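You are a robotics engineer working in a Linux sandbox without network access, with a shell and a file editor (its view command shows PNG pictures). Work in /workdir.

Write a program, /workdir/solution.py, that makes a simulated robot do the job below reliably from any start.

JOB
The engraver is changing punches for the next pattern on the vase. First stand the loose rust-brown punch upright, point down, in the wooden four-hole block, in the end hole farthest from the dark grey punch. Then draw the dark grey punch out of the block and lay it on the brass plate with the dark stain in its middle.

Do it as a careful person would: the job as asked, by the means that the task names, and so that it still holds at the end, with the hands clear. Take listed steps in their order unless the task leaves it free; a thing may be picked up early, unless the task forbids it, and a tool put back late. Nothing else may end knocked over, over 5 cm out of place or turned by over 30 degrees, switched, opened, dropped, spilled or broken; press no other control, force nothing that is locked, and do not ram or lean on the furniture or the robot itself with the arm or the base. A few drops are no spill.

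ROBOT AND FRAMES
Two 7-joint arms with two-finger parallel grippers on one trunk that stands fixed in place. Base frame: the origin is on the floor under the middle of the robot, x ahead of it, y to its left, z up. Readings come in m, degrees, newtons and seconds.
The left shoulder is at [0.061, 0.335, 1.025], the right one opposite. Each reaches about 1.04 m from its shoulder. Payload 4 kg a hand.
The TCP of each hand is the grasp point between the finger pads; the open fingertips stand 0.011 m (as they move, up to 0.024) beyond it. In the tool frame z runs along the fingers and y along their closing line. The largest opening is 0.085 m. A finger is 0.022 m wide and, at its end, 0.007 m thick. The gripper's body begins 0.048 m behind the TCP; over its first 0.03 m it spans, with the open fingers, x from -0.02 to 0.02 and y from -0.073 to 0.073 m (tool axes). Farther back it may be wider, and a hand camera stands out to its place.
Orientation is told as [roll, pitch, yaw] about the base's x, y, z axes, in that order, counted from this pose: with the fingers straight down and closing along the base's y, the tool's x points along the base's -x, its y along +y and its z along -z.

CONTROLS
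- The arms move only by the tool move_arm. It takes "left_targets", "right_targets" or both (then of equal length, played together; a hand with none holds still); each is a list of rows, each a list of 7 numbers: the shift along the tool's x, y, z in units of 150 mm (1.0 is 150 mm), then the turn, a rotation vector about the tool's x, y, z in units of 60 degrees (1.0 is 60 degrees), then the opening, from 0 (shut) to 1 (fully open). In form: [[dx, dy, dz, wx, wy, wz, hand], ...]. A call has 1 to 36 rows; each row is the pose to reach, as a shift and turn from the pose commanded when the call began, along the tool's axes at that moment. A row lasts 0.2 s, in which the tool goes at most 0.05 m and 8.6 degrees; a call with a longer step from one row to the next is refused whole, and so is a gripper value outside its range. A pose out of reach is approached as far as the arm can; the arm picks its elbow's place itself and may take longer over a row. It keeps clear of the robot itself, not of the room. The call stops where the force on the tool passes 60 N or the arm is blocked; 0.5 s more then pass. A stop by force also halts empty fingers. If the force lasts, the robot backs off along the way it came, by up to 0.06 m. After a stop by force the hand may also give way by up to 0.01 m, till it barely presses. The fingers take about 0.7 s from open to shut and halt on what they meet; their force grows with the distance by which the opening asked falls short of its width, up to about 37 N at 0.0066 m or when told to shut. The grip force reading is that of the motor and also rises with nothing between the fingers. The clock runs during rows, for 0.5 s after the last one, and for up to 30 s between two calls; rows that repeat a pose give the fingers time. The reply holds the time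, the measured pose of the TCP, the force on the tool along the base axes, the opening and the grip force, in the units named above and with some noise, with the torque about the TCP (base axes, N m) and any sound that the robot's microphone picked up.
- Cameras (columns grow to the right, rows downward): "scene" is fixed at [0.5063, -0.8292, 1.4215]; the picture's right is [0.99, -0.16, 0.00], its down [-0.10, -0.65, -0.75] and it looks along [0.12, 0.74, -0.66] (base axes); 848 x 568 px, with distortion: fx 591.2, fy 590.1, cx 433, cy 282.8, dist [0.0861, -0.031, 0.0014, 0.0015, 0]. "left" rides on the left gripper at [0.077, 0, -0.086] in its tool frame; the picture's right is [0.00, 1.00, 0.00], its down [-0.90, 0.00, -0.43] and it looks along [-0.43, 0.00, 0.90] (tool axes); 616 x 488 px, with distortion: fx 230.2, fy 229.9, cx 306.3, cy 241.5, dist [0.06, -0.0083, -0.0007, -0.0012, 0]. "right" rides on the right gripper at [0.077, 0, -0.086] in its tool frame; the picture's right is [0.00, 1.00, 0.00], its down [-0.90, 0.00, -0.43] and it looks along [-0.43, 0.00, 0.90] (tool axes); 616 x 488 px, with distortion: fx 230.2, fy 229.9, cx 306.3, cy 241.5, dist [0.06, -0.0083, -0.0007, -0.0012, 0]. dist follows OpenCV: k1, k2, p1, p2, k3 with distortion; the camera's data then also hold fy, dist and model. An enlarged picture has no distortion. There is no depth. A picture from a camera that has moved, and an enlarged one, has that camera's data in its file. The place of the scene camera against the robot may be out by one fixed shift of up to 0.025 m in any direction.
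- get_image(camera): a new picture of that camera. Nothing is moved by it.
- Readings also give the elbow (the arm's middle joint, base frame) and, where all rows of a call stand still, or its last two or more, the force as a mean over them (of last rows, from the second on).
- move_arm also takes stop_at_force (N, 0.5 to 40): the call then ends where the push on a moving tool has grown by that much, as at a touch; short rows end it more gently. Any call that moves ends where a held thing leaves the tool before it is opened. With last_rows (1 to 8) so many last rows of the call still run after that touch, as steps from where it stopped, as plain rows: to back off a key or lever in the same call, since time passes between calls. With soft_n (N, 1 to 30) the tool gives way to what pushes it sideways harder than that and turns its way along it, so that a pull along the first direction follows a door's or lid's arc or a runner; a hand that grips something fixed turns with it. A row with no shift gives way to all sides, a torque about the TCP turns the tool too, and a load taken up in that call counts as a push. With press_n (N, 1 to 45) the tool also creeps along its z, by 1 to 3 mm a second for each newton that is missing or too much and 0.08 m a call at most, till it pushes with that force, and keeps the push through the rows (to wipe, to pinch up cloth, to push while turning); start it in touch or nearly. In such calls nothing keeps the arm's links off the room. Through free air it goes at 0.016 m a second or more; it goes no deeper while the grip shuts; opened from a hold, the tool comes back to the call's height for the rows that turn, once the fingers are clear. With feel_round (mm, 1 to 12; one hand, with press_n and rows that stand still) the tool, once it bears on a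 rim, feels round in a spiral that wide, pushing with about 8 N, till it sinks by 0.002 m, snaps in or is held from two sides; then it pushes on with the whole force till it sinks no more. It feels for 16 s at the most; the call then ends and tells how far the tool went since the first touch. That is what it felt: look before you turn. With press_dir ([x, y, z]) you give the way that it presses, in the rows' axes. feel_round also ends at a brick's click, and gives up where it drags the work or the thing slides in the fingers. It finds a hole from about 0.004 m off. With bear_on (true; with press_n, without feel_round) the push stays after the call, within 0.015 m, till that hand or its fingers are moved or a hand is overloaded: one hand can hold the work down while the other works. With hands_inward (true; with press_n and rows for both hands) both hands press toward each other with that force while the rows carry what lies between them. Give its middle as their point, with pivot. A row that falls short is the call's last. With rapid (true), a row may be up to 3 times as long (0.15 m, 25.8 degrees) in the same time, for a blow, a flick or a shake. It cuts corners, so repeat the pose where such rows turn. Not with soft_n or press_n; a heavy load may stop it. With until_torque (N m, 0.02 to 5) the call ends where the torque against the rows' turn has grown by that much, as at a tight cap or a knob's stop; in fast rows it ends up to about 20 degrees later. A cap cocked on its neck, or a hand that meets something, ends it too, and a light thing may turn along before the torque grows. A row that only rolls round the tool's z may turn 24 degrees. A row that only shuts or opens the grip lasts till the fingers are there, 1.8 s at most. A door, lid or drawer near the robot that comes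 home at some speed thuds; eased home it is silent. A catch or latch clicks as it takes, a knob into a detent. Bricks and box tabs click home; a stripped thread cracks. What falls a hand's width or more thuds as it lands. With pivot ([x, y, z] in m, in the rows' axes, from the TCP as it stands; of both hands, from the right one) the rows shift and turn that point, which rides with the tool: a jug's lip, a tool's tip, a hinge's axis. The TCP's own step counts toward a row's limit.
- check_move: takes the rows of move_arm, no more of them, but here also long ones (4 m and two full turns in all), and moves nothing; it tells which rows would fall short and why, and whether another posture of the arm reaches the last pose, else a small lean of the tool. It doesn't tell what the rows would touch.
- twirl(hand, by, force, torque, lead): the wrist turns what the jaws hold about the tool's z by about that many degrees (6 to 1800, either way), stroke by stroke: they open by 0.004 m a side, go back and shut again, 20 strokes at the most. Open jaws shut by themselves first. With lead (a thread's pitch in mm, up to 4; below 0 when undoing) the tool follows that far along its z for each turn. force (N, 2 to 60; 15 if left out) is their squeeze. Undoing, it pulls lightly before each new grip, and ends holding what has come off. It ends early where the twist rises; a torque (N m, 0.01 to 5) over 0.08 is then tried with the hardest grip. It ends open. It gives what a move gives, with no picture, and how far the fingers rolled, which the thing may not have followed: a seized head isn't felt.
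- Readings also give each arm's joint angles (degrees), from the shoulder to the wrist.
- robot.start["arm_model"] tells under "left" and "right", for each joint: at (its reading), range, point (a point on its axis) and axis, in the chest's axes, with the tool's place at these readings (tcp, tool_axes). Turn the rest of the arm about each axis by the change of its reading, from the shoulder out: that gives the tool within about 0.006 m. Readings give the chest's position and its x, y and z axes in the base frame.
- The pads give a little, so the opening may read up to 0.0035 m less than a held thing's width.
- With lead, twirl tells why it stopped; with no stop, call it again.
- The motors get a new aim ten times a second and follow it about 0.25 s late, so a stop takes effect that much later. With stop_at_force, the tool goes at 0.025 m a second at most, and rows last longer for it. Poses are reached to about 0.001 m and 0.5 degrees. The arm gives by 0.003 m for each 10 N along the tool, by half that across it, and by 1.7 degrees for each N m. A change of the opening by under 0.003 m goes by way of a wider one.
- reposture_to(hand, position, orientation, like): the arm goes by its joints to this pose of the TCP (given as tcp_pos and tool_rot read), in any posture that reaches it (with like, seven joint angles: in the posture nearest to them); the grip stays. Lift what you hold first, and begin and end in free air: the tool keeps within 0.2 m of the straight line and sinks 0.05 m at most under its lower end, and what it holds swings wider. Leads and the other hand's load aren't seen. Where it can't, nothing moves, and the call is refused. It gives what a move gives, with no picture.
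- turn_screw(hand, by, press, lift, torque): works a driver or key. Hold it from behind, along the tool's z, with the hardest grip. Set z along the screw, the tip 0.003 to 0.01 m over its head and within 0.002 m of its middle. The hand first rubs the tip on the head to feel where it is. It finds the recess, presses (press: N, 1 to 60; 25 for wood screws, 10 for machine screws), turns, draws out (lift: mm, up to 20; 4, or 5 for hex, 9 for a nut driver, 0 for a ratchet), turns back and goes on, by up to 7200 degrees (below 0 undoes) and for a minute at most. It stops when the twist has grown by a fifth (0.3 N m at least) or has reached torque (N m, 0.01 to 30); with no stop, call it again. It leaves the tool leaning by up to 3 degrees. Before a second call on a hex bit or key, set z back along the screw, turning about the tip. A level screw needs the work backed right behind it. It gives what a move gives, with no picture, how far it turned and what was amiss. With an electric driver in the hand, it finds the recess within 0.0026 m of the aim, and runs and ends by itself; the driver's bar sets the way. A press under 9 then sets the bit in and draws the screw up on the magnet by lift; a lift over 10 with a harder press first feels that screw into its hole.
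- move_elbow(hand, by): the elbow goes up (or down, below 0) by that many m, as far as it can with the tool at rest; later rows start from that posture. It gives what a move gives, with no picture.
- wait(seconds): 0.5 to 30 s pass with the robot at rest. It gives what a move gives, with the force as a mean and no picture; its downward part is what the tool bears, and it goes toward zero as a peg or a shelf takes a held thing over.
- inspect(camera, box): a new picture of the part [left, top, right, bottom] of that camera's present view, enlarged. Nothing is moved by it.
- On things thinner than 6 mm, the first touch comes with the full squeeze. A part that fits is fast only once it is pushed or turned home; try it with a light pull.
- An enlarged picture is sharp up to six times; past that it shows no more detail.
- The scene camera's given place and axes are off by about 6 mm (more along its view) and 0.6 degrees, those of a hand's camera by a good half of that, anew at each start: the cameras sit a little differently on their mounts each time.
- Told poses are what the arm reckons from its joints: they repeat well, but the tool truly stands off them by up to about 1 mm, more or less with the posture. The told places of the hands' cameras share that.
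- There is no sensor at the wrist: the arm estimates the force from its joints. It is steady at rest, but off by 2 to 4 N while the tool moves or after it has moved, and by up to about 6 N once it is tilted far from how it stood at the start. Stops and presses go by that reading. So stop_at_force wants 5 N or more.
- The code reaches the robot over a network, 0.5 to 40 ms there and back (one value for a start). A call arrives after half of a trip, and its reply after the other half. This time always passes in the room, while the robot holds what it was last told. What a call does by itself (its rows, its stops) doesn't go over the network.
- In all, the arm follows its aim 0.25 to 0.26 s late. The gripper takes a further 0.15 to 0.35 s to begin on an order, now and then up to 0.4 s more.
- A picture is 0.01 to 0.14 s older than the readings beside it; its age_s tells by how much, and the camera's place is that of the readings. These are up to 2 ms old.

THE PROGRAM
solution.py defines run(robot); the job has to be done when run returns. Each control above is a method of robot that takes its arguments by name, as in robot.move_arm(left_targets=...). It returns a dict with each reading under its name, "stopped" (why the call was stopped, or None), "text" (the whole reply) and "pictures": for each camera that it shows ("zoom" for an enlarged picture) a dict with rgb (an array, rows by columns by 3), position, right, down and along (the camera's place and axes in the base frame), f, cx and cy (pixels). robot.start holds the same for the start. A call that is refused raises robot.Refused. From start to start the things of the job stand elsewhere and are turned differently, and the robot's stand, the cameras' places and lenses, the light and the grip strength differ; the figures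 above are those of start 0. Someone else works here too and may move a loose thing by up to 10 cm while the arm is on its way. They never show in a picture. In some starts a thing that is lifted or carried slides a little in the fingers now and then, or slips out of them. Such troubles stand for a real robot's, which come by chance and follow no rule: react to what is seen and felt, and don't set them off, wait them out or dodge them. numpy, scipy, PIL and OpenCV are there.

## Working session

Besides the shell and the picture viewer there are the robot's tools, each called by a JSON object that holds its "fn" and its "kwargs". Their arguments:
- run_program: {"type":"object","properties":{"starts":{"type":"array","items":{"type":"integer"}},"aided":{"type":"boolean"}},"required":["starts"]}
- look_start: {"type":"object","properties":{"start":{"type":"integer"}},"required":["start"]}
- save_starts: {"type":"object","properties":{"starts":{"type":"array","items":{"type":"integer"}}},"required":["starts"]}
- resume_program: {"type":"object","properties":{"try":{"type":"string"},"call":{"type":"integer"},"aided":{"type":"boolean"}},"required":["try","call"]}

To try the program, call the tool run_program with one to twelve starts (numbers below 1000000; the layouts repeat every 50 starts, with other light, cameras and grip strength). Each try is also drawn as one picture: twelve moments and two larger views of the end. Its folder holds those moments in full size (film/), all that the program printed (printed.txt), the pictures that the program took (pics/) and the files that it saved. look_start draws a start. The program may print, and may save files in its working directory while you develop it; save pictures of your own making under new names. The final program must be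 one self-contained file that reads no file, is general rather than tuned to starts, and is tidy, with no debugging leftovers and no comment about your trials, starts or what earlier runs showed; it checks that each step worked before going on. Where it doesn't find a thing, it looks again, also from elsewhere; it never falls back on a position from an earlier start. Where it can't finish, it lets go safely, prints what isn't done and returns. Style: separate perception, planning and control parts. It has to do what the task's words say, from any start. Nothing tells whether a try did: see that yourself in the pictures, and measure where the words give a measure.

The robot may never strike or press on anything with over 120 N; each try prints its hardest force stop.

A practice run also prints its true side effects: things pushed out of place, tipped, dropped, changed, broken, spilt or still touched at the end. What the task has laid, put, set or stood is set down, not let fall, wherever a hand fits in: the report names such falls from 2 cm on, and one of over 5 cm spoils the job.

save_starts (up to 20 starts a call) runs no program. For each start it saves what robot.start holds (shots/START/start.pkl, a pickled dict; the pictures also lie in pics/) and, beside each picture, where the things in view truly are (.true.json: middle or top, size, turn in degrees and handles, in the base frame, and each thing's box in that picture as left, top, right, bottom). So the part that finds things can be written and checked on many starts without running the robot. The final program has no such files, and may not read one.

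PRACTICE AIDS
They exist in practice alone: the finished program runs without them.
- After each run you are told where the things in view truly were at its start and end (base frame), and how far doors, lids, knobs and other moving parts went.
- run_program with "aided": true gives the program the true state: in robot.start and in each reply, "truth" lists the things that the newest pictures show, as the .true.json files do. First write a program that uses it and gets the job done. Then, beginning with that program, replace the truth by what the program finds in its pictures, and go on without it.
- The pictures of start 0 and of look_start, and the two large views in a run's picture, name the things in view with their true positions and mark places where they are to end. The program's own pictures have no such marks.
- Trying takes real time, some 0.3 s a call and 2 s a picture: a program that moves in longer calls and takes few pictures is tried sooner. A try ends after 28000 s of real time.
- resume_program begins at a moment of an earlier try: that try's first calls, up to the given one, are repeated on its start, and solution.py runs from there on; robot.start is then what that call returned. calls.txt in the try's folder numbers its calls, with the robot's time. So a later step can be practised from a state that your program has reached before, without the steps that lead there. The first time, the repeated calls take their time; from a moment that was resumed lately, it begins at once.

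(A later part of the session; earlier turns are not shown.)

```bash
cd /workdir; cat src/c_block.py src/d_punch.py
```

```text
# ======================================================================================
# Perception: the hand cameras' mounts, the block and the plate
# ======================================================================================

def open_hand_outline():
    """The outline of the fully open pads and of the palm, dark against the bench (tool frame)."""
    lines = []
    for side in (-1.0, 1.0):
        inner, outer, tip, palm = side * 0.0416, side * 0.0496, 0.0082, -0.0491
        lines += [((0.011, inner + side * 0.002, tip), (0.011, outer - side * 0.001, tip), (0, 0, 1), 1.5),
                  ((0.006, inner, tip), (-0.005, inner, tip), (0, -side, 0), 1.0),
                  ((-0.0082, inner, tip - 0.007), (-0.0082, inner, tip - 0.034), (0, -side, 0), 1.0),
                  ((0.011, outer, tip - 0.001), (0.011, outer, tip - 0.006), (0, side, 0), 0.5),
                  ((0.0117, side * 0.0105, palm), (0.0117, side * 0.015, palm), (1, 0, 1), 1.0),
                  ((0.0112, side * 0.0156, palm), (0.0087, side * 0.0156, palm), (0, side, 0), 0.5)]
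    return straight_edges("light", lines, 8)


def calibrate_mount(picture, pose):
    """How a hand camera truly sits, from where its open fingers appear, and how well they stand out."""
    view = View(picture)
    outline = open_hand_outline().placed(pose)

    def model(mount, _view=None):
        local = (outline.points - view.origin) @ view.axes - mount[..., None, :3]
        local = local @ Rotation.from_rotvec(mount[..., 3:]).as_matrix()
        return [outline._replace(points=view.origin + local @ view.axes.T)]

    steps = np.arange(-0.016, 0.0161, 0.001)
    trials = np.array([(*shift, 0, 0, 0) for shift in product(steps[2:-2], steps[2:-2], steps[::2])])
    start = trials[np.argmax(support(view, model(trials), 0.001))]
    mount = fit_edges([view], model, [0.008] * 3 + [0.005] * 3, (0.002, 0.001, 0.0006), start)
    return mount, support(view, model(mount), 0.0008)


def block_edges(block, view):
    """The block's outline against the bench, and the rims of its holes."""
    eye = (view.origin - block.top) @ block.axes
    half = BLOCK_SIZE[:2] / 2 - 0.0004
    outline, rims = [], []
    for across, sign in product((0, 1), (-1.0, 1.0)):
        out, along = np.eye(3)[across] * sign, np.eye(3)[1 - across]
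        top = out * half[across]
        foot, run = top - UP * BLOCK_SIZE[2], along * (half[1 - across] - 0.004)
        faces_eye = eye[across] * sign > half[across]
        outline += [(top - run, top + run, out + UP, 0.0 if faces_eye else 1.0),
                    (foot - run, foot + run, out - UP, 0.3 if faces_eye else 0.0)]
        for offset in HOLE_OFFSETS:
            rim, run = np.array([offset, 0.0, 0.0]) + out * HOLE_WIDTH / 2, along * HOLE_WIDTH * 0.4
            rims.append((rim - run, rim + run, out, 1.0))
    return [straight_edges("not wood", outline, 12).placed(block), straight_edges("light", rims, 4).placed(block)]


def refine_block(views, guess, reaches=(0.008, 0.004, 0.002, 0.001)):
    """The block near `guess`, or None if the views don't show one there."""
    def moved(by):
        return Block(guess.top + by[:3], guess.yaw + by[3])

    block = moved(fit_edges(views, lambda by, view: block_edges(moved(by), view), [0.01, 0.01, 0.01, 5.0], reaches))
    for view in views:
        outline, rims = block_edges(block, view)
        if support(view, [outline], 0.003) < 0.5 or support(view, [rims], 0.002) < 0.3:
            return None
    return block


def block_from_outline(view, hull):
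    """The place of a block whose outline best covers this convex one, and how well (0 to 1)."""
    area = cv2.contourArea(hull)
    moments = cv2.moments(hull)
    ray = view.rays([moments["m10"] / moments["m00"], moments["m01"] / moments["m00"]])[0]

    def outline(place):
        return cv2.convexHull(view.project(Block(place[:3], place[3]).corners()).astype(np.float32))

    def overlap(place):
        trial = outline(place)
        shared = cv2.intersectConvexConvex(trial, hull)[0]
        return shared / (area + cv2.contourArea(trial) - shared)

    def sized(yaw):
        distance = 0.6
        for _ in range(3):
            place = np.array([*(view.origin + ray * distance + UP * BLOCK_SIZE[2] / 2), yaw])
            distance *= np.sqrt(cv2.contourArea(outline(place)) / area)
        return place

    start = max((sized(yaw) for yaw in range(-90, 90, 10)), key=overlap)
    simplex = start + np.vstack([np.zeros(4), np.diag([0.006, 0.006, 0.006, 4.0])])
    best = minimize(lambda place: -overlap(place), start, method="Nelder-Mead",
                    options={"initial_simplex": simplex, "maxfev": 250})
    return Block(best.x[:3], best.x[3]), -best.fun


def spot_blocks(view):
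    """Rough places of wood-coloured things of the block's shape within reach, the likeliest first."""
    wood = (view.channels["not wood"] < -0.085).astype(np.uint8)
    wood = cv2.morphologyEx(wood, cv2.MORPH_OPEN, np.ones((3, 3), np.uint8))
    wood = cv2.morphologyEx(wood, cv2.MORPH_CLOSE, np.ones((5, 5), np.uint8))
    found = []
    for contour in cv2.findContours(wood, cv2.RETR_EXTERNAL, cv2.CHAIN_APPROX_SIMPLE)[0]:
        if cv2.contourArea(contour) > 500:
            block, overlap = block_from_outline(view, cv2.convexHull(contour).astype(np.float32))
            if overlap > 0.7 and within_reach(block.top):
                found.append((overlap, block))
    return [block for _, block in sorted(found, key=lambda pair: -pair[0])]


def find_block(view):
    """The four-hole block in a close view, or None."""
    return first(refine_block([view], guess) for guess in spot_blocks(view))


def within_reach(points):
    """Whether points lie ahead of the robot and at arm's length of a shoulder."""
    nearest = np.min([np.linalg.norm(points - shoulder, axis=-1) for shoulder in SHOULDERS.values()], axis=0)
    return (nearest < 1.04) & (points[..., 0] > 0.3)


def level_map(view, channel, centre, half_width, pitch):
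    """A channel as seen from straight above on a level square: its points, values, and which are in view."""
    steps = np.arange(-half_width, half_width, pitch)
    points = centre + np.dstack([*np.meshgrid(steps, steps), np.zeros((len(steps), len(steps)))])
    return points, view.sample(channel, view.project(points)), view.shows(points) & within_reach(points)


def plate_edges(centre):
    """The rim of a plate whose foot has its middle at `centre`."""
    outward = np.array([heading(a) for a in range(0, 360, 5)])
    points = centre + UP * PLATE_HEIGHT + outward * PLATE_RADIUS
    return [Edges("not brass", points, np.cross(UP, outward), outward, np.ones(len(points)))]


def refine_plate(view, guess, enough=0.45):
    """The middle of the foot of the plate near `guess`, or None if the view doesn't show one there."""
    by = fit_edges([view], lambda by, _: plate_edges(guess + [*by, 0.0]), [0.02, 0.02], (0.02, 0.01, 0.005))
    centre = guess + [*by, 0.0]
    return centre if support(view, plate_edges(centre), 0.008) > enough else None


def stain_depth(view, centre):
    """How much darker the middle of a plate is than the rest of its floor (log brightness)."""
    def brightness(radii):
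        points = centre + UP * PLATE_FLOOR + np.array([heading(a) * r for a in range(0, 360, 15) for r in radii])
        return np.median(view.sample("light", view.project(points)))
    return brightness((0.045, 0.052)) - brightness((0.008, 0.013, 0.018))


def find_plate(view, around):
    """The middle of the foot of the brass plate with the plainest stain near a place on the bench, or None."""
    pitch = 0.005
    points, hue, seen = level_map(view, "not brass", around + UP * PLATE_HEIGHT, 0.7, pitch)
    radius = pitch * np.hypot(*np.mgrid[-26:27, -26:27])
    disc, ring = radius < PLATE_RADIUS, (radius > PLATE_RADIUS + 0.005) & (radius < PLATE_RADIUS + 0.03)
    score = cv2.filter2D((seen & (hue < -0.1)).astype(np.float32), -1, disc / disc.sum() - ring / ring.sum())
    peaks = (score > 0.4) & (score == cv2.dilate(score, np.ones((25, 25), np.uint8)))
    plates = [refine_plate(view, guess - UP * PLATE_HEIGHT) for guess in points[peaks][:6]]
    plates = [centre for centre in plates if centre is not None and stain_depth(view, centre) > 0.03]
    return max(plates, key=lambda centre: stain_depth(view, centre), default=None)


def find_free_places(view, around):
    """Places near one on the bench where it is bare for a punch's length across, the nearest first."""
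    pitch = 0.005
    points, light, seen = level_map(view, "light", around, 0.25, pitch)
    if not seen.any():
        return []
    even = cv2.morphologyEx(light, cv2.MORPH_GRADIENT, np.ones((3, 3), np.uint8)) < 0.2
    bare = seen & even & (np.abs(light - np.median(light[seen])) < 0.35)
    room = pitch * cv2.distanceTransform(np.pad(bare, 1).astype(np.uint8), cv2.DIST_L2, 5)[1:-1, 1:-1]
    places = points[::3, ::3][room[::3, ::3] > PUNCH_LENGTH / 2 + 0.01]
    return sorted(places, key=lambda place: level_distance(place, around))
# ======================================================================================
# Perception: punches
# ======================================================================================

def punch_edges(punch, view, beyond=None, thicker=0.0):
    """The outline of a punch's dark part. Leading axes of its point and axis are alternatives.

    With `beyond`, a place and a direction, only what lies on that side of the place is in sight.
    """
    flank, cap = np.linspace(BARE_POINT + 0.002, PUNCH_LENGTH - 0.005, 24), np.array([-0.35, 0.0, 0.35])
    distances = np.concatenate([flank, flank, np.full(3, BARE_POINT), np.full(3, PUNCH_LENGTH)])[:, None]
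    across = np.concatenate([np.full(24, -1.0), np.full(24, 1.0), cap, cap])[:, None]
    end = np.repeat([0.0, 1.0, -1.0], [48, 3, 3])[:, None]     # flanks, where the steel begins, head
    radii = thicker + np.interp(distances, (BARE_POINT, TAPER), (BARE_RADIUS[punch.colour], PUNCH_RADIUS))

    axis = punch.axis[..., None, :]
    centres = punch.point[..., None, :] - distances * axis
    sight = unit(centres - view.origin)
    side = unit(np.cross(axis, sight))
    rim = np.where(end < 0, 0.8 * np.sign((sight * axis).sum(-1, keepdims=True)), -end)
    points = centres + radii * (across * side + rim * np.sqrt(1 - across ** 2) * np.cross(side, axis))
    weights = np.broadcast_to(1.0 + np.abs(end[:, 0]), points.shape[:-1])
    if beyond is not None:
        weights = weights * ((centres - beyond[0]) @ beyond[1] > 0)
    return [Edges("light", points, np.where(end == 0, axis, side), np.where(end == 0, across * side, end * axis),
                  weights)]


def punch_support(views, punch, gap, beyond=None):
    """How well the least convinced of the views bears out a punch."""
    return np.min([support(view, punch_edges(punch, view, beyond), gap) for view in views], axis=0)


def likeliest(views, trials, gap, beyond=None):
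    """The one of many alternatives of a punch that the views bear out best."""
    points, axes = (part.reshape(-1, 3) for part in np.broadcast_arrays(trials.point, trials.axis))
    trials = Punch(trials.colour, points, axes)
    best = np.argmax(sum(support(view, punch_edges(trials, view, beyond), gap) for view in views))
    return Punch(trials.colour, points[best], axes[best])


def refine_punch(views, guess, spread, beyond=None, reaches=(0.003, 0.0015, 0.001)):
    """The punch that lies best on the views' edges; its ends are expected within `spread` (x, y, z) of the guess."""
    def moved(by):
        axis = unit(guess.axis + by[3:6] * 2 / PUNCH_LENGTH)
        return Punch(guess.colour, guess.middle + by[:3] + axis * PUNCH_LENGTH / 2, axis)

    return moved(fit_edges(views, lambda by, view: punch_edges(moved(by), view, beyond, by[6]),
                           [*spread, *spread, 0.0003], reaches))


def settle_punch(views, guess, spread, beyond=None):
    """The refined punch, or None if the views don't bear it out."""
    punch = refine_punch(views, guess, spread, beyond)
    return punch if punch_support(views, punch, 0.0015, beyond) > 0.55 else None


def colour_of(views, punch):
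    """Whether the upper shaft of a punch is brown or grey."""
    shaft = punch.at(np.linspace(0.05, 0.105, 20))
    redness = np.median([view.sample("red", view.project(shaft)) for view in views])
    return "brown" if redness > 0.10 else "grey"


def spot_lying_punches(view, colour, around, half_width):
    """Rough places of dark strokes of a punch's size and colour on a level surface, the likeliest first."""
    pitch = 0.002
    points, light, seen = level_map(view, "light", around + UP * PUNCH_RADIUS, half_width, pitch)
    offsets = pitch * np.dstack([*np.meshgrid(np.arange(-40, 41), np.arange(-40, 41)), np.zeros((81, 81))])
    bearings, scores = np.arange(0, 180, 5), []
    for angle in bearings:
        along, across = heading(angle), heading(angle + 90)
        sides = [cv2.warpAffine(light, np.column_stack([np.eye(2), sign * across[:2] * 0.009 / pitch]), light.shape,
                                borderMode=cv2.BORDER_REPLICATE) for sign in (-1, 1)]
        ridge = np.clip((np.minimum(*sides) - light) / View.FULL_CONTRAST["light"], 0.0, 1.0) * seen
        line, out = np.maximum(1 - np.abs(offsets @ across) / pitch, 0.0), np.abs(offsets @ along)
        shaft, past = line * (out < 0.05), line * (out > 0.06) * (out < 0.08)
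        scores.append(cv2.filter2D(ridge, -1, shaft / shaft.sum() - 0.5 * past / past.sum()))
    score, angles = np.max(scores, axis=0), bearings[np.argmax(scores, axis=0)]
    peaks = (score > 0.4) & (score == cv2.dilate(score, np.ones((21, 21), np.uint8)))
    strokes = []
    for middle, axis, strength in zip(points[peaks], map(heading, angles[peaks]), score[peaks]):
        stroke = Punch(colour, middle + axis * PUNCH_LENGTH / 2, axis)
        if all(level_distance(middle, other.middle) > 0.03 for _, other in strokes):
            strokes.append((strength - 0.3 * (colour_of([view], stroke) != colour), stroke))
    return [stroke for strength, stroke in sorted(strokes, key=lambda pair: -pair[0]) if strength > 0.4]


def track_lying_punch(view, guess, within=0.008):
    """The punch near `guess`, at the same height and pointing the same way, or None."""
    steps = np.arange(-within, within + 1e-6, 0.002)
    shifts = np.array(list(product(steps, steps, [0.0])))
    axes = np.array([turn(UP, angle) @ guess.axis for angle in range(-6, 7, 2)])
    trials = Punch(guess.colour, guess.middle + shifts[:, None] + axes * PUNCH_LENGTH / 2, axes)
    return settle_punch([view], likeliest([view], trials, 0.002), (0.01, 0.01, 0.0002))


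def confirm_lying_punch(views, stroke):
    """The punch that two close views show where the first shows a stroke, or None. It may lie aslant."""
    rises = np.arange(-0.06, 0.061, 0.003)[:, None]
    fits = []
    for guess in (stroke, stroke.reversed()):
        flat = track_lying_punch(views[0], guess, 0.014) or guess
        lower, upper = (end + rises * (end - views[0].origin) / (end - views[0].origin)[2]
                        for end in flat.at(np.array([BARE_POINT, PUNCH_LENGTH])))
        axes = unit(lower[:, None] - upper)
        trials = Punch(flat.colour, (lower[:, None] + upper) / 2 + axes * (PUNCH_LENGTH + BARE_POINT) / 2, axes)
        fits.append(refine_punch(views, likeliest(views, trials, 0.002), (0.01, 0.01, 0.01)))
    punch = max(fits, key=lambda fit: punch_support(views, fit, 0.0006))      # the taper tells the ends apart
    if punch_support(views, punch, 0.0015) < 0.6 or colour_of(views, punch) != punch.colour:
        return None
    axis = heading(bearing(punch.axis)) if abs(punch.lean - 90.0) < 4.0 else punch.axis
    return Punch(punch.colour, punch.middle + axis * PUNCH_LENGTH / 2, axis)


def above_block(block):
    """Where the part of a standing punch that is in sight begins."""
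    return block.top + UP * 0.004, UP


def find_standing_punches(views, block):
    """The punches that two close views show in the block, by the index of their hole."""
    floors = np.array(list(product(*[(-0.004, 0.0, 0.004)] * 2, [-HOLE_DEPTH])))[:, None]
    mouths = np.array(list(product(*[np.arange(-0.003, 0.0031, 0.00075)] * 2, [0.0])))
    standing = {}
    for index in range(len(HOLE_OFFSETS)):
        trials = Punch("grey", block.hole(index) + floors @ block.axes.T, unit(floors - mouths) @ block.axes.T)
        guess = likeliest(views, trials, 0.002, above_block(block))
        punch = settle_punch(views, guess, (0.004, 0.004, 0.0002), above_block(block))
        if punch is not None:
            standing[index] = replace(punch, colour=colour_of(views, punch))
    return standing


def track_standing_punch(view, guess, block):
    """The punch a little to the left or right of `guess`, or None."""
    shifts = np.outer(np.arange(-0.006, 0.0061, 0.001), view.axes[:, 0])
    guess = likeliest([view], guess.shifted(shifts), 0.002, above_block(block))
    return settle_punch([view], guess, (0.001, 0.001, 0.0002), above_block(block))


def find_held_punch(views, expected, pose):
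    """The punch in a hand, which may have slid along itself or swung between the pads, or None.

    The first view is the hand's own; the swing shows only in a second view from the side.
    """
    grip = expected.nearest(pose.to_base(PAD_CORNER))
    beyond = (grip + expected.axis * 0.026, expected.axis)
    reaches = np.arange(0.045, PUNCH_LENGTH, 0.002)[:, None, None, None]
    closing = pose.axes[:, 1]
    inward = np.cross(closing, expected.axis)

    def best(guess, turned_about, angles, shifted_along, seen_in):
        axes = np.array([turn(turned_about, angle) @ guess.axis for angle in angles])
        places = guess.nearest(grip) + np.outer((-0.002, 0.0, 0.002), shifted_along)[:, None]
        return likeliest(seen_in, Punch(guess.colour, places + reaches * axes, axes), 0.002, beyond)

    guess = best(expected, inward, range(-8, 9, 2), closing, views[:1])
    if len(views) == 1:
        return settle_punch(views, guess, (0.001, 0.001, 0.001), beyond)
    return settle_punch(views, best(guess, closing, range(-30, 31, 2), inward, views), (0.004, 0.004, 0.004), beyond)
```

```bash
cd /workdir; cat src/e_plan.py src/f_arm.py
```

```text
# ======================================================================================
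# Planning
# ======================================================================================

SLANT = 30.0            # of the hand along a punch that is to be stood up or drawn out
GRIP_AT = 0.076         # from the point: near the centre of weight, and clear of the block
WRIST_REACH = 0.715     # from the shoulder
TRAVEL_HEIGHT = 0.25    # over the bench: a punch that hangs from the hand clears one in the block
WORK_OPENING = 0.024
OUTWARD = {"left": 1.0, "right": -1.0}


@dataclass
class World:
    """What has been seen so far."""
    safe_height: float
    block: Block = None
    standing: dict = field(default_factory=dict)    # the punches in the block, by hole
    plate: np.ndarray = None

    def see_block(self, block):
        """Take over a new sighting of the block. Its holes keep their numbers and their punches."""
        if self.block is not None:
            block = Block(block.top, self.block.yaw + wrap(2 * (block.yaw - self.block.yaw)) / 2)
            self.standing = {hole: punch.shifted(block.hole(hole) - self.block.hole(hole))
                             for hole, punch in self.standing.items()}
        self.block, self.safe_height = block, block.bench + TRAVEL_HEIGHT

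    def on_bench(self, place):
        return np.array([place[0], place[1], self.block.bench])

    def room_around(self, points, ignoring=None):
        """How far points are from the bench, the block, the plate's rim and the punches in the block."""
        rooms = [points[:, 2] - self.block.bench, self.block.outside_by(points)]
        rooms += [np.linalg.norm(points - punch.nearest(points), axis=1) - PUNCH_RADIUS
                  for punch in self.standing.values() if punch is not ignoring]
        if self.plate is not None:
            off = points - self.plate - UP * PLATE_HEIGHT
            rooms.append(np.hypot(np.linalg.norm(off[:, :2], axis=1) - PLATE_RADIUS, off[:, 2]))
        return np.min(rooms, axis=0)


class Grasp(NamedTuple):
    side: str
    pose: Pose
    opening: float
    held: Punch         # in the tool frame


def hand_balls(opening):
    """Balls that cover the hand and its camera: their centres in the tool frame, and their radii."""
    balls = [(*HAND_CAMERA, 0.03), (0.04, 0.0, -0.1, 0.03)] + [(0.0, 0.0, z, 0.045) for z in (-0.1, -0.16, -0.22)]
    for side in (-1.0, 1.0):
        balls += [(x, side * (opening / 2 + 0.004), 0.018, 0.005) for x in (-0.006, 0.006)]
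        balls += [(0.0, side * (opening / 2 + 0.006), 0.0, 0.011), (0.0, side * (opening / 2 + 0.014), -0.022, 0.015),
                  (0.0, side * (opening / 4 + 0.036), -0.055, 0.021)]
    balls = np.array(balls)
    return balls[:, :3], balls[:, 3]


def wrist_offset(side, pose):
    return pose.to_base(WRIST) - SHOULDERS[side]


def feasible(side, pose, opening, world, ignoring=None):
    """Whether the arm is long enough for a pose, and the hand fits in there just before it touches down."""
    if np.linalg.norm(wrist_offset(side, pose)) > WRIST_REACH:
        return False
    centres, radii = hand_balls(opening)
    return np.min(world.room_around(pose.to_base(centres) + UP * 0.006, ignoring) - radii) > 0.002


def drawn_in(side, pose):
    """The pose, moved toward the shoulder at the same height if the arm is too short for it."""
    offset = wrist_offset(side, pose)
    level, most = np.linalg.norm(offset[:2]), np.sqrt(max(WRIST_REACH ** 2 - offset[2] ** 2, 0.01))
    return pose if level <= most else pose.shifted(offset * [1, 1, 0] * (most / level - 1))


def usable_yaw(side, yaw):
    """The same yaw, counted within the turns that this wrist can make."""
    return wrap(yaw, 145.0 * OUTWARD[side])


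def line(start, goal, step=0.035):
    """Poses along a straight way, close enough together for the arm's rows."""
    count = max(np.linalg.norm(goal.position - start.position) / step, np.linalg.norm(goal.angles - start.angles) / 6.5)
    return [start.toward(goal, share) for share in np.linspace(0, 1, max(int(np.ceil(count)), 1) + 1)[1:]]


def route(side, start, goal, safe_height):
    """Poses that lead up, across and down to the goal."""
    corners = [start, start.raised_to(safe_height), goal.raised_to(safe_height), goal]
    return [drawn_in(side, pose) for a, b in zip(corners, corners[1:]) for pose in line(a, b, 0.028)]


def viewpoint(target, distance, pitch, yaw):
    """The pose that has a target in the middle of what the hand's camera sees past the fingers."""
    return Pose(target, np.array([0.0, pitch, yaw])).putting(HAND_CAMERA + [0.0, 0.0, distance], target)


def overview(side, target, elevation, safe_height):
    """A pose for looking at a target from the robot's side and from above."""
    yaw = bearing(target - SHOULDERS[side]) + 40.0 * OUTWARD[side]
    return drawn_in(side, viewpoint(target, 0.33, elevation - 90.0, yaw).raised_to(safe_height))


def side_view(side, target, other_yaw):
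    """A pose for looking at a target across the other hand, which points at it with this yaw."""
    azimuth = other_yaw - 65.0 * OUTWARD[side]
    return drawn_in(side, viewpoint(target, 0.36, 55.0, usable_yaw(side, azimuth + 180.0)))


def rest_pose(side, safe_height):
    """A pose out of the other arm's way."""
    return Pose(np.array([0.48, 0.48 * OUTWARD[side], safe_height + 0.03]), np.array([0.0, 0.0, 70.0 * OUTWARD[side]]))


def holding(colour, slant, depth, backwards=False):
    """A punch in the tool frame, `depth` inside the leading corner of pads that are slanted along it."""
    along, _, ahead = turn((0, 1, 0), -slant).T
    axis = -along if backwards else along
    return Punch(colour, PAD_CORNER - ahead * depth + axis * GRIP_AT, axis)


def pose_for(held, punch, angles):
    """The pose nearest to these angles that brings a held punch to where `punch` is."""
    rough = Pose(np.zeros(3), np.asarray(angles, float))
    axis = rough.axes @ held.axis
    swing = turn(np.cross(axis, punch.axis), angle_between(axis, punch.axis))
    return Pose.from_axes(swing @ rough.axes, angles[2]).putting(held.point, punch.point)


def level_pose(side, held, punch):
    """The pose that brings a held punch to where a lying one is, with the camera on top."""
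    way = np.sign(held.axis[0])
    slant = np.degrees(np.arctan2(way * held.axis[2], way * held.axis[0]))
    return pose_for(held, punch, (0.0, slant, usable_yaw(side, bearing(way * punch.axis) + 180.0)))


def upright_poses(side, held, punch):
    """Poses that bring a held punch to where a standing one is, the easiest on the wrist first."""
    slant = np.degrees(np.arctan2(held.axis[2], held.axis[0]))
    return [pose_for(held, punch, (0.0, slant - 90.0, yaw * OUTWARD[side]))
            for yaw in (12, 24, 0, 36, -12, 50, -24, 65, 80)]


def in_hole(colour, block, hole, height=-HOLE_DEPTH):
    """A punch over a hole, with its point this high over the mouth.

    The hole is wider than the punch. It is to be let go of barely leaning and all but resting on
    the rim, since toppling across the hole would make its point skid.
    """
    toward = block.axes[:, :2] @ LEAN_WAY[0]
    foot = toward * (HOLE_WIDTH / 2 - PUNCH_RADIUS - 0.0003) - unit(toward) * HOLE_DEPTH * np.tan(np.radians(LEAN_WAY[1]))
    return Punch(colour, block.hole(hole) + foot + UP * height, -unit(UP + unit(toward) * np.tan(np.radians(LEAN_WAY[1]))))


LEAN_WAY = [np.array([0.0, -1.0]), 2.0]


def laid_at(colour, place, point_bearing):
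    """A punch lying with its middle on a place."""
    axis = heading(point_bearing)
    return Punch(colour, place + UP * PUNCH_RADIUS + axis * PUNCH_LENGTH / 2, axis)


def stand_poses(side, held, world, hole):
    """Poses in which the hand stands what it holds in a hole. None if it is not held fit for that."""
    if held.axis[0] < 0 or not 0.25 < held.axis[2] < 0.75 or (held.point - PAD_CORNER) @ held.axis < 0.064:
        return []
    poses = upright_poses(side, held, in_hole(held.colour, world.block, hole))
    return [pose for pose in poses if feasible(side, pose, WORK_OPENING, world, world.standing.get(hole))]


def lay_poses(side, held, world, place):
    """Poses in which the hand lays what it holds on a place, the easiest on the arm first."""
    poses = [level_pose(side, held, laid_at(held.colour, place, angle)) for angle in range(0, 360, 15)]
    return sorted((pose for pose in poses if feasible(side, pose, WORK_OPENING, world)),
                  key=lambda pose: abs(pose.angles[2] - 110.0 * OUTWARD[side])
                  + 1500.0 * max(np.linalg.norm(wrist_offset(side, pose)) - 0.65, 0.0))


def lying_grasps(punch, world, skews=(0, 5, -5, 10, -10, 18, -18, 28, -28, 40, -40)):
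    """Ways to pick up a lying punch. Pads that come down askew turn it as they shut, and reach farther."""
    for skew, (slant, backwards), side in product(skews, product((SLANT, 0.0, 50.0), (False, True)), OUTWARD):
        held = holding(punch.colour, slant, PUNCH_RADIUS, backwards)
        axis = turn(UP, skew) @ punch.axis
        pose = level_pose(side, held, Punch(punch.colour, punch.at(GRIP_AT) + axis * GRIP_AT, axis))
        opening = WORK_OPENING + 0.0002 * abs(skew)
        if feasible(side, pose, opening, world):
            yield Grasp(side, pose, opening, held)


def standing_grasps(punch, world):
    """Ways to take hold of a punch in the block."""
    held = holding(punch.colour, SLANT, 0.007)
    for side in OUTWARD:
        for pose in upright_poses(side, held, punch):
            if feasible(side, pose, 1.5 * WORK_OPENING, world, punch):
                yield Grasp(side, pose, 1.5 * WORK_OPENING, held)


def handy_lay_poses(side, held, world, places, delivers):
    """Poses that lay a held punch on a free place so that the next grasp of it `delivers`."""
    for place in places:
        for pose in lay_poses(side, held, world, place):
            laid = held.to_base(pose)
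            if all(any(delivers(grasp.side, grasp.held) for grasp in lying_grasps(laid, world, [skew]))
                   for skew in (-5, 5)):
                yield pose
                break
# ======================================================================================
# Control
# ======================================================================================

class Arm:
    """One arm with its gripper and its camera."""
    ROWS_PER_CALL = 36
    TOUCH_FORCE = 6.0
    FINGERS_SLOPE = 0.08

    def __init__(self, robot, side):
        self.robot, self.side = robot, side
        self.opening = FULL_OPENING
        self.load = None                # the punch in the hand, in the tool frame
        self.mount, self.mount_support = np.zeros(6), 0.5
        forearm = np.subtract(robot.start[f"{side}_tcp_pos"], robot.start[f"{side}_elbow"])
        wrist_roll = robot.start[f"{side}_joint angles"][6]
        self.note(robot.start, bearing(forearm) + OUTWARD[side] * (180.0 - wrist_roll))

    def note(self, reply, rough_yaw):
        roll, pitch, yaw = reply[f"{self.side}_tool_rot"]
        self.pose = Pose(np.array(reply[f"{self.side}_tcp_pos"]), np.array([roll, pitch, wrap(yaw, rough_yaw)]))
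        self.width = reply[f"{self.side}_grip_width"]

    def rows(self, poses):
        turns = Rotation.from_matrix([self.pose.axes.T @ pose.axes for pose in poses]).as_rotvec(degrees=True)
        rows = [[*self.pose.to_tool(pose.position) / 0.15, *rotvec / 60.0, self.opening / FULL_OPENING]
                for pose, rotvec in zip(poses, turns)]
        return {f"{self.side}_targets": np.array(rows).tolist()}

    def can_follow(self, poses):
        samples = np.unique(np.linspace(0, len(poses) - 1, self.ROWS_PER_CALL).round().astype(int))
        try:
            return "fall short" not in self.robot.check_move(**self.rows([poses[k] for k in samples]))["text"]
        except self.robot.Refused:
            return False

    def follow(self, poses, **options):
        """Move through poses. Returns why the arm stopped on the way, or None."""
        for begin in range(0, len(poses), self.ROWS_PER_CALL):
            part = poses[begin:begin + self.ROWS_PER_CALL]
            try:
                reply = self.robot.move_arm(**self.rows(part), **options)
            except self.robot.Refused as refusal:
                raise Trouble(f"the {self.side} arm refused a move: {refusal}") from None
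            self.note(reply, part[len(part) // 2].angles[2])
            if self.load is not None and self.width < PUNCH_RADIUS:
                self.load = None
                raise Trouble(f"the punch slipped out of the {self.side} hand")
            if reply["stopped"]:
                return reply["stopped"]
            if np.linalg.norm(self.pose.position - part[-1].position) > 0.012:
                raise Trouble(f"the {self.side} arm fell short of a pose")
        return None

    def move(self, poses, **options):
        """Move through poses where nothing should be in the way."""
        stopped = self.follow(poses, **options)
        if stopped:
            raise Trouble(f"the {self.side} arm was stopped: {stopped}")

    def travel(self, goal, safe_height):
        self.move(route(self.side, self.pose, goal, safe_height))

    def slide(self, goal, step=0.02):
        self.move([drawn_in(self.side, pose) for pose in line(self.pose, goal, step)])

    def ease(self, goal):
        """Move slowly in a straight line, ready to stop at anything in the way."""
        self.move(line(self.pose, goal, 0.005), stop_at_force=2 * self.TOUCH_FORCE)

    def touch_down(self, distance):
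        """Lower the hand by up to this distance. Returns whether it or its load touched something."""
        poses = line(self.pose, self.pose.shifted(-UP * distance), 0.002)
        return self.follow(poses, stop_at_force=self.TOUCH_FORCE) is not None

    def set_opening(self, opening):
        self.opening = opening
        self.move([self.pose] * 3)

    def release(self, opening):
        self.load = None
        self.set_opening(opening)

    def view_of(self, picture):
        """The view in a picture just taken. Its camera's place tells the pose more steadily than the readings."""
        axes = np.column_stack([picture[name] for name in CAMERA_AXES]) @ HAND_CAMERA_AXES.T
        self.pose = Pose.from_axes(axes, self.pose.angles[2]).putting(HAND_CAMERA, picture["position"])
        return View(picture, self.mount, self.FINGERS_SLOPE)

    def look(self):
        """A wide view. While the fingers are fully open it also shows how the camera sits."""
        view = self.view_of(self.robot.get_image(camera=self.side)["pictures"][self.side])
        if self.width > FULL_OPENING - 0.001 and self.mount_support < 0.85:
            mount, mount_support = calibrate_mount(view.picture, self.pose)
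            if mount_support > self.mount_support:
                self.mount, self.mount_support = mount, mount_support
        return self.view_of(view.picture)

    def zoom(self, points, margin):
        """An enlarged view of these points and a margin round them."""
        lens = View({**self.robot.start["pictures"][self.side], "position": self.pose.to_base(HAND_CAMERA),
                     **dict(zip(CAMERA_AXES, (self.pose.axes @ HAND_CAMERA_AXES).T))}, self.mount)
        pixels, size = lens.project(points), np.array(lens.rgb.shape[1::-1])
        needed = np.ptp(pixels, axis=0) + 2 * margin * lens.pixels_per_metre(points).max()
        half = size * np.clip(np.max(needed / size), 0.2, 0.95) / 2
        middle = np.clip((pixels.min(axis=0) + pixels.max(axis=0)) / 2, half, size - half)
        box = np.concatenate([middle - half, middle + half]).round().astype(int).tolist()
        return self.view_of(self.robot.inspect(camera=self.side, box=box)["pictures"]["zoom"])


class Arms:
    """Both arms: one works at a time, while the other rests or watches."""

    def __init__(self, robot, world):
        self.world = world
        self.by_side = {side: Arm(robot, side) for side in OUTWARD}

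    def __iter__(self):
        return iter(self.by_side.values())

    def other(self, arm):
        return first(each for each in self if each is not arm)

    def rest(self, arm):
        pose = rest_pose(arm.side, self.world.safe_height)
        if np.linalg.norm(arm.pose.position - pose.position) > 0.08:
            arm.travel(pose, self.world.safe_height)

    def use(self, side):
        """The arm on this side, with the other one out of its way."""
        self.rest(self.other(self.by_side[side]))
        return self.by_side[side]

    def nearest(self, place):
        """The arm to look at a place with: one that holds a punch stays over the bench."""
        return self.use(min(self, key=lambda arm: (arm.load is None, level_distance(place, SHOULDERS[arm.side]))).side)
```

```bash
cd /workdir; cat src/g_job.py; cat dev/wrap.py dev/mk.sh dev/build.sh dev/sc_release.py
```

```text
# ======================================================================================
# The job: looking, handling, and checking
# ======================================================================================

class Scout:
    """Takes the cameras to where they see a thing, and keeps the world up to date."""
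    SEARCH = [(0.0, 0.2), (0.0, -0.25), (0.0, 0.5), (0.0, -0.55), (0.2, 0.15), (0.2, -0.15), (-0.12, 0.1), (-0.12, -0.1)]

    def __init__(self, robot, arms, world):
        self.robot, self.arms, self.world = robot, arms, world

    def scene(self):
        return View(self.robot.get_image(camera="scene")["pictures"]["scene"])

    def over(self, arm, place, elevation, aside=0.0):
        """Bring a hand's camera to where it looks down on a place."""
        pose = overview(arm.side, place, elevation, self.world.safe_height)
        if arm.load is None:
            arm.opening = FULL_OPENING
        arm.travel(pose.shifted(pose.axes[:, 1] * aside), self.world.safe_height)
        return arm

    def stereo(self, arm, points, elevation):
        """Two enlarged views of these points, from places side by side."""
        return [self.over(arm, points.mean(axis=0), elevation, aside).zoom(points, 0.03) for aside in (-0.06, 0.06)]

    def wide_views(self, likely_places):
        """Views of the likely places, then of the rest of the bench, each with its arm and its place."""
        others = (self.world.block.top + (x, y, 0.0) for x, y in self.SEARCH)
        for place in map(self.world.on_bench, chain(likely_places, others)):
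            arm = self.over(self.arms.nearest(place), place, 70.0)
            yield arm, arm.look(), place

    def block_places(self):
        if self.world.block is not None:
            yield self.world.block.top
        yield from (block.top for block in spot_blocks(self.scene()))
        yield from (np.array([0.7, y, self.world.safe_height - TRAVEL_HEIGHT]) for y in (0.0, 0.3, -0.3))

    def find_block(self, elevation):
        """See where the block is and what stands in it."""
        world = self.world
        for place in self.block_places():
            arm = self.over(self.arms.nearest(place), place, elevation)
            block = self.block_in(arm.look())
            if block is None:
                continue
            world.see_block(block)
            heads = [block.hole(hole) + UP * (PUNCH_LENGTH - HOLE_DEPTH) for hole in (0, -1)]
            views = self.stereo(arm, np.vstack([block.corners(), heads]), elevation)
            block = refine_block(views, block)
            if block is not None:
                world.see_block(block)
                world.standing = find_standing_punches(views, world.block)
                return
        raise Trouble("the four-hole block is nowhere to be seen")

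    def block_in(self, view):
        """The block in a wide view, where it was or elsewhere, or None."""
        return (self.world.block and refine_block([view], self.world.block)) or find_block(view)

    def find_punch(self, colour, likely_places):
        """A punch, in the block or lying loose."""
        block = self.world.block
        standing = first(punch for punch in self.world.standing.values() if punch.colour == colour)
        if standing is not None:
            return standing
        for arm, view, place in self.wide_views(likely_places):
            strokes = spot_lying_punches(view, colour, place, 0.35)[:3]
            strokes += [stroke for stroke in spot_lying_punches(view, colour, block.top, 0.15)
                        if block.outside_by(stroke.middle) < 0.01][:2]
            for stroke in strokes:
                punch = confirm_lying_punch(self.stereo(arm, stroke.at(np.array([0.0, PUNCH_LENGTH])), 70.0), stroke)
                if punch is not None:
                    return punch
        raise Trouble(f"the {colour} punch is nowhere to be seen")

    def plate_places(self):
        if self.world.plate is not None:
            yield self.world.plate
        plate = find_plate(self.scene(), self.world.on_bench(self.world.block.top))
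        if plate is not None:
            yield plate

    def find_plate(self):
        plate = first(find_plate(view, place) for _, view, place in self.wide_views(self.plate_places()))
        if plate is None:
            raise Trouble("the stained brass plate is nowhere to be seen")
        self.world.plate = plate

    def free_places(self):
        """Bare places on the bench, beside the block."""
        for _, view, place in islice(self.wide_views([]), 4):
            yield from find_free_places(view, place)[:60]

    def check_load(self, arm):
        """See how the punch lies in the hand, as far as the hand's own camera shows it."""
        view = arm.zoom(arm.load.to_base(arm.pose).at(np.array([0.0, GRIP_AT])), 0.03)
        self.update_load(arm, [view])

    def watch_load(self, arm, watcher):
        """See how the held punch stands to the block, from the hand itself and from the side."""
        world = self.world
        lower_end = arm.load.to_base(arm.pose).at(np.array([0.0, GRIP_AT]))
        side = watcher.zoom(np.vstack([world.block.corners(), lower_end]), 0.02)
        block = refine_block([side], world.block)
        if block is None or level_distance(block.top, world.block.top) > 0.008:
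            block = self.block_in(watcher.look())
            if block is None:
                raise Trouble("the block is out of sight")
            world.see_block(Block(np.array([*block.top[:2], world.block.top[2]]), block.yaw))
        own_block = refine_block([arm.look()], world.block) or world.block
        own = arm.zoom(lower_end, 0.03)
        self.update_load(arm, [own.shifted(world.block.top - own_block.top), side.shifted(world.block.top - block.top)])

    @staticmethod
    def update_load(arm, views):
        punch = find_held_punch(views, arm.load.to_base(arm.pose), arm.pose)
        if punch is None:
            raise Trouble(f"the punch doesn't show as it should in the {arm.side} hand")
        arm.load = punch.to_tool(arm.pose)


class Handler:
    """Picks punches up and sets them down, looking again just before each touch."""
    HIGH, LOW = 0.07, 0.015         # of a point over its hole
    PAST = 0.016                    # how far a touch aims past what it expects

    def __init__(self, arms, scout, world):
        self.arms, self.scout, self.world = arms, scout, world

    def reaches(self, side, pose):
        arm = self.arms.use(side)
        return arm.can_follow(route(side, arm.pose, pose, self.world.safe_height))

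    def hover(self, arm, poses, height):
        """Go to this height over the first of the poses that the arm can reach."""
        pose = first(pose for pose in poses if self.reaches(arm.side, pose))
        if pose is None:
            raise Trouble(f"the {arm.side} arm has no way to set the punch down there")
        arm.travel(pose.shifted(UP * height), self.world.safe_height)

    def pick(self, punch, delivers):
        """Pick a punch up, if possible with a grasp that `delivers`. Returns the arm that holds it."""
        hole = first(hole for hole, standing in self.world.standing.items() if standing is punch)
        grasps = lying_grasps(punch, self.world) if hole is None else standing_grasps(punch, self.world)
        grasps = sorted(grasps, key=lambda grasp: not delivers(grasp.side, grasp.held))
        grasp = first(grasp for grasp in grasps if self.reaches(grasp.side, grasp.pose))
        if grasp is None:
            raise Trouble(f"no hand fits round the {punch.colour} punch where it is")
        arm = self.arms.use(grasp.side)
        arm.opening = FULL_OPENING
        if hole is None:
            self.close_in_on_lying(arm, punch, grasp)
        else:
            self.close_in_on_standing(arm, hole, grasp)
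        arm.set_opening(0.0)
        if not 0.7 < arm.width / (2 * PUNCH_RADIUS) < 1.7:
            arm.set_opening(grasp.opening)
            raise Trouble(f"the fingers shut to {arm.width:.4f} m, which is not the punch")
        arm.load = grasp.held
        self.world.standing.pop(hole, None)
        arm.slide(arm.pose.shifted(UP * (HOLE_DEPTH + 0.02)), 0.008)
        self.scout.check_load(arm)
        return arm

    def close_in_on_lying(self, arm, punch, grasp):
        def corrected(pose, punch):
            seen = track_lying_punch(arm.zoom(punch.at(np.array([0.0, PUNCH_LENGTH])), 0.025), punch)
            if seen is None:
                raise Trouble(f"the {punch.colour} punch no longer lies where it did")
            return pose.shifted(seen.at(GRIP_AT) - punch.at(GRIP_AT)), seen

        arm.travel(grasp.pose.backed(0.08), self.world.safe_height)
        arm.look()
        pose, punch = corrected(grasp.pose, punch)
        arm.opening = grasp.opening
        arm.slide(pose.shifted(UP * 0.035))
        pose, punch = corrected(pose, punch)
        arm.ease(pose.shifted(UP * 0.014))
        pose, punch = corrected(pose, punch)
        arm.slide(pose.shifted(UP * 0.012))
        if not arm.touch_down(0.012 + self.PAST):
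            arm.slide(pose.shifted(-UP * 0.002))
        if arm.pose.position[2] > pose.position[2] + 0.006:
            raise Trouble("the fingers met something before they were down beside the punch")

    def close_in_on_standing(self, arm, hole, grasp):
        world = self.world
        planned = world.standing[hole]
        arm.travel(grasp.pose.backed(0.07).shifted(UP * 0.05), world.safe_height)
        block = refine_block([arm.look()], world.block)
        if block is None or level_distance(block.top, world.block.top) > 0.008:
            raise Trouble("the block no longer stands where it did")
        world.see_block(block)
        punch = world.standing[hole]
        arm.opening = grasp.opening
        arm.ease(grasp.pose.shifted(punch.point - planned.point).backed(0.03))
        punch = track_standing_punch(arm.zoom(punch.at(np.array([HOLE_DEPTH, PUNCH_LENGTH])), 0.015), punch, block)
        if punch is None:
            raise Trouble(f"the {planned.colour} punch no longer stands where it did")
        arm.ease(grasp.pose.shifted(punch.at(GRIP_AT) - planned.at(GRIP_AT)))

    def stand(self, arm, hole):
        """Stand the held punch in a hole."""
        world, watcher = self.world, self.arms.other(arm)
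        self.hover(arm, stand_poses(arm.side, arm.load, world, hole), HOLE_DEPTH + self.HIGH)
        watcher.opening = FULL_OPENING
        if watcher.mount_support < 0.85:
            self.scout.over(watcher, world.on_bench(world.block.top) - (0.0, 0.3 * OUTWARD[arm.side], 0.0), 70.0).look()
        watcher.travel(side_view(watcher.side, world.block.hole(hole) + UP * 0.02, arm.pose.angles[2]), world.safe_height)
        for _ in range(3):
            self.aim_at_hole(arm, watcher, hole)
            arm.touch_down(self.LOW + HOLE_DEPTH + self.PAST)
            depth = world.block.top[2] - arm.load.to_base(arm.pose).point[2]
            if abs(depth - HOLE_DEPTH) < 0.006:
                arm.release(1.5 * WORK_OPENING)
                arm.slide(arm.pose.backed(0.06), 0.01)
                return
            arm.slide(arm.pose.shifted(UP * (depth + self.LOW)), 0.008)
        raise Trouble(f"the punch stopped {depth:.3f} m deep in its hole")

    def aim_at_hole(self, arm, watcher, hole):
        """Bring the held punch upright just over a hole."""
        world = self.world
        for _ in range(8):
            self.scout.watch_load(arm, watcher)
            if not stand_poses(arm.side, arm.load, world, hole):
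                raise Trouble("the punch has slid too far in the fingers to be stood up")
            punch = arm.load.to_base(arm.pose)
            wanted = in_hole(punch.colour, world.block, hole, self.LOW)
            off = punch.point - wanted.point
            if np.linalg.norm(off * (1, 1, 0.2)) < 0.001 and angle_between(punch.axis, wanted.axis) < 1.2:
                return
            near = np.linalg.norm(off[:2]) < 0.03
            aim = pose_for(arm.load, in_hole(punch.colour, world.block, hole, self.LOW if near else self.HIGH),
                           arm.pose.angles)
            if near:
                arm.ease(aim)
            else:
                arm.travel(aim, world.safe_height)
        raise Trouble("the punch doesn't come to rest over its hole")

    def lay_on_plate(self, arm):
        world = self.world
        for _ in range(4):
            expected = world.plate
            self.hover(arm, lay_poses(arm.side, arm.load, world, expected + UP * PLATE_FLOOR), 0.035)
            self.scout.check_load(arm)
            world.plate = refine_plate(arm.look(), expected)
            if world.plate is None:
                world.plate = expected
                self.scout.find_plate()
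            elif level_distance(world.plate, arm.load.to_base(arm.pose).middle) < 0.012:
                arm.slide(arm.pose.shifted((world.plate - arm.load.to_base(arm.pose).middle) * (1, 1, 0)))
                return self.lay(arm, world.plate[2] + PLATE_FLOOR)
        raise Trouble("the plate doesn't stay where it was seen")

    def lay_aside(self, arm, delivers):
        """Lay the held punch on a bare place, so that it can be picked up in a way that `delivers`."""
        self.hover(arm, handy_lay_poses(arm.side, arm.load, self.world, self.scout.free_places(), delivers), 0.035)
        self.lay(arm, self.world.block.bench)

    def lay(self, arm, surface):
        """Lower the held, level punch onto a surface at this height and let go."""
        def gap():
            return arm.load.to_base(arm.pose).middle[2] - PUNCH_RADIUS - surface

        for _ in range(3):
            if arm.touch_down(gap() + self.PAST) and gap() < 0.01:
                arm.release(WORK_OPENING)
                return arm.slide(arm.pose.shifted(UP * 0.05), 0.01)
        raise Trouble(f"the punch came to rest {gap():.3f} m over where it should lie")


class Job:
    """Looks at how things stand, takes the step that is due, and looks again."""
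    ROUNDS = 12
    UPRIGHT = 9.0

    def __init__(self, robot):
        self.world = World(safe_height=min(robot.start[f"{side}_tcp_pos"][2] for side in OUTWARD))
        self.arms = Arms(robot, self.world)
        self.scout = Scout(robot, self.arms, self.world)
        self.handler = Handler(self.arms, self.scout, self.world)
        self.hole = None                                # the one for the brown punch
        self.last_seen = {"brown": [], "grey": []}
        self.set_down = set()                           # the punches last let go of where they belong
        self.straightenings = 2
        self.undone = ["stand the brown punch in the block", "lay the grey punch on the plate"]

    def run(self):
        for number in range(self.ROUNDS):
            try:
                self.scout.find_block(elevation=(50.0, 55.0, 45.0)[number % 3])
                if not self.brown_stands():
                    self.bring("brown", self.can_stand, lambda arm: self.handler.stand(arm, self.hole))
                elif not self.grey_lies():
                    self.bring("grey", self.can_lay, self.handler.lay_on_plate)
                else:
                    return
            except Trouble as trouble:
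                print(f"Trouble: {trouble}.")
                self.recover()

    def can_stand(self, side, held):
        return bool(stand_poses(side, held, self.world, self.hole))

    def can_lay(self, side, held):
        return bool(lay_poses(side, held, self.world, self.world.plate + UP * PLATE_FLOOR))

    def brown_stands(self):
        standing = self.world.standing
        if self.hole is None:
            grey_hole = first(hole for hole, punch in standing.items() if punch.colour == "grey")
            if grey_hole is None:
                raise Trouble("no grey punch shows in the block")
            self.hole = 0 if HOLE_OFFSETS[grey_hole] > 0 else len(HOLE_OFFSETS) - 1
        punch = standing.get(self.hole)
        if punch is None or punch.colour != "brown" or "brown" not in self.set_down:
            return False
        if punch.lean > self.UPRIGHT and self.straightenings > 0:
            self.straightenings -= 1
            return False
        return True

    def grey_lies(self):
        self.scout.find_plate()
        if "grey" not in self.set_down:
            return False
        off = self.scout.find_punch("grey", [self.world.plate]).middle - self.world.plate
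        return np.linalg.norm(off[:2]) < 0.035 and off[2] < PLATE_HEIGHT

    def bring(self, colour, delivers, deliver):
        """Fetch a punch and deliver it, or else lay it where it can be fetched in a better way."""
        self.set_down.discard(colour)
        punch = self.scout.find_punch(colour, self.last_seen[colour])
        self.last_seen[colour] = [punch.middle]
        arm = self.handler.pick(punch, delivers)
        try:
            if delivers(arm.side, arm.load):
                deliver(arm)
                self.set_down.add(colour)
            else:
                self.handler.lay_aside(arm, delivers)
        finally:
            self.last_seen[colour] = [arm.pose.position]

    def recover(self):
        """Get the hands empty and up."""
        for arm in self.arms:
            try:
                arm.slide(arm.pose.raised_to(self.world.safe_height), 0.015)
                if arm.load is not None:
                    self.handler.lay_aside(arm, lambda side, held: True)
            except Trouble as trouble:
                print(f"Trouble: {trouble}.")


def run(robot):
    job = Job(robot)
    job.run()
    for arm in job.arms:
        job.arms.rest(arm)


# ---------------- development wrapper ----------------
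import pickle as _pk, time as _tm, traceback as _tb
_run = run
class _Spy:
    def __init__(s, r):
        s._r = r; s.start = r.start; s.Refused = r.Refused; s.log = []; s.truth = {}; s.f = open('trace.txt', 'w'); s.n = 0; s.t = 0
    def say(s, *a): print(*a, file=s.f, flush=True)
    def __getattr__(s, name):
        def call(**kw):
            rep = getattr(s._r, name)(**kw); s.n += 1; s.t = rep.get('t', s.t)
            who = '<'.join(f.name for f in _tb.extract_stack()[-2:-9:-1] if f.name not in ('run', '<genexpr>', 'first', 'follow', 'move', '<listcomp>', '<lambda>', '<module>'))
            if name == 'move_arm':
                h = 'left' if 'left_targets' in kw else 'right'
                extra = [l for l in rep['text'].split('\n') if not l.startswith(('left_', 'right_', 't:', 'chest', 'left joints', 'right joints', 'stopped in'))]
                s.say(s.n, rep['t'], who, h, len(kw[h + '_targets']), rep[h + '_tcp_pos'], rep[h + '_tool_rot'], 'F', rep[h + '_ft_force'], 'w', rep[h + '_grip_width'], 'q', [round(q) for q in rep[h + '_joint angles']], 'e', np.round(rep[h + '_elbow'], 2).tolist(), (rep['stopped'] or '')[:110], extra or '')
            elif name == 'check_move': s.say(s.n, 'check', who, rep['text'][:160].replace('\n', ' | '))
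            else:
                s.say(s.n, name, who, kw)
                s.log.append(dict(n=s.n, who=who, cam=kw.get('camera'), pic=list(rep['pictures'].values())[0]))
            for t in rep.get('truth') or []:
                o = s.truth.get(t['name'])
                if o and 'centre' in t and t['name'] in ('engraving punch', 'dot punch', 'punch block', 'tarnished brass plate', 'wooden beater') and np.linalg.norm(np.subtract(o['centre'], t['centre'])) > 0.0015:
                    s.say('      TRUE', t['name'], t['centre'], t.get('yaw'), t.get('tilt'))
                s.truth[t['name']] = t
            return rep
        return call
def _fmt(x):
    r = lambda v, k=4: np.round(v, k).tolist()
    if isinstance(x, Punch): return f'{x.colour} mid {r(x.middle)} pt {r(x.point)} ax {r(x.axis, 3)} lean {x.lean:.1f}' if x.point.ndim == 1 else 'trials'
    if isinstance(x, Block): return f'block {r(x.top)} {x.yaw:.1f}'
    if isinstance(x, dict): return str({k: _fmt(v) for k, v in x.items()})
    if isinstance(x, (list, tuple)): return str([_fmt(v) for v in x[:4]])
    if isinstance(x, np.ndarray): return str(r(x))
    return str(x)
def run(robot):
    spy = _Spy(robot); G = globals(); orig = {}; calls = []
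    def watch(name):
        f = orig[name] = G[name]
        def g(*a, **k):
            out = f(*a, **k); spy.say('    ', name, _fmt(out))
            return out
        G[name] = g
    for n in ('calibrate_mount', 'refine_block', 'spot_blocks', 'find_plate', 'refine_plate', 'spot_lying_punches', 'track_lying_punch', 'confirm_lying_punch', 'find_standing_punches', 'track_standing_punch', 'find_held_punch'): watch(n)
    _p = print
    def loud(*a, **k):
        _p(*a, **k)
        if 'file' not in k: _p('PRINT', *a, file=spy.f, flush=True)
    G['print'] = loud
    try: (G.get('_scenario') or _run)(spy)
    finally:
        G.update(orig); del G['print']
        _pk.dump(spy.log, open('log.pkl', 'wb')); print('calls', spy.n, 'time', spy.t)
#!/bin/bash
cd /workdir; dev/build.sh; cat dev/sol.py dev/wrap.py $1 > solution.py; python3 -m pyflakes solution.py 2>/dev/null; python3 -c "import ast;ast.parse(open('solution.py').read())"; wc -l dev/sol.py
#!/bin/bash
cd /workdir/src; python3 - <<'P'
import glob
open('/workdir/dev/sol.py','w').write('\n\n'.join(open(f).read().strip('\n')+'\n' for f in sorted(glob.glob('*.py'))))
P
def _scenario(robot):
    job = Job(robot); res = []
    order = [('near', (0, -1), 2.0), ('far', (0, 1), 2.0), ('nearC', (1, -1), 2.5), ('farC', (1, 1), 2.5), ('nearC2', (-1, -1), 2.5)]
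    for name, way, ang in order:
        LEAN_WAY[:] = [np.array(way, float), ang]
        try:
            job.scout.find_block(50.0); job.brown_stands()
            job.bring("brown", job.can_stand, lambda arm: job.handler.stand(arm, job.hole))
            t = robot.truth['engraving punch']; h = robot.truth['punch block hole']['top']
            res.append((name, t.get('tilt'), np.round((np.array(t['centre']) - h)[:2] * 1000).tolist()))
        except Trouble as t:
            print('T', t); job.recover()
    print(res, round(job.world.block.yaw))
```

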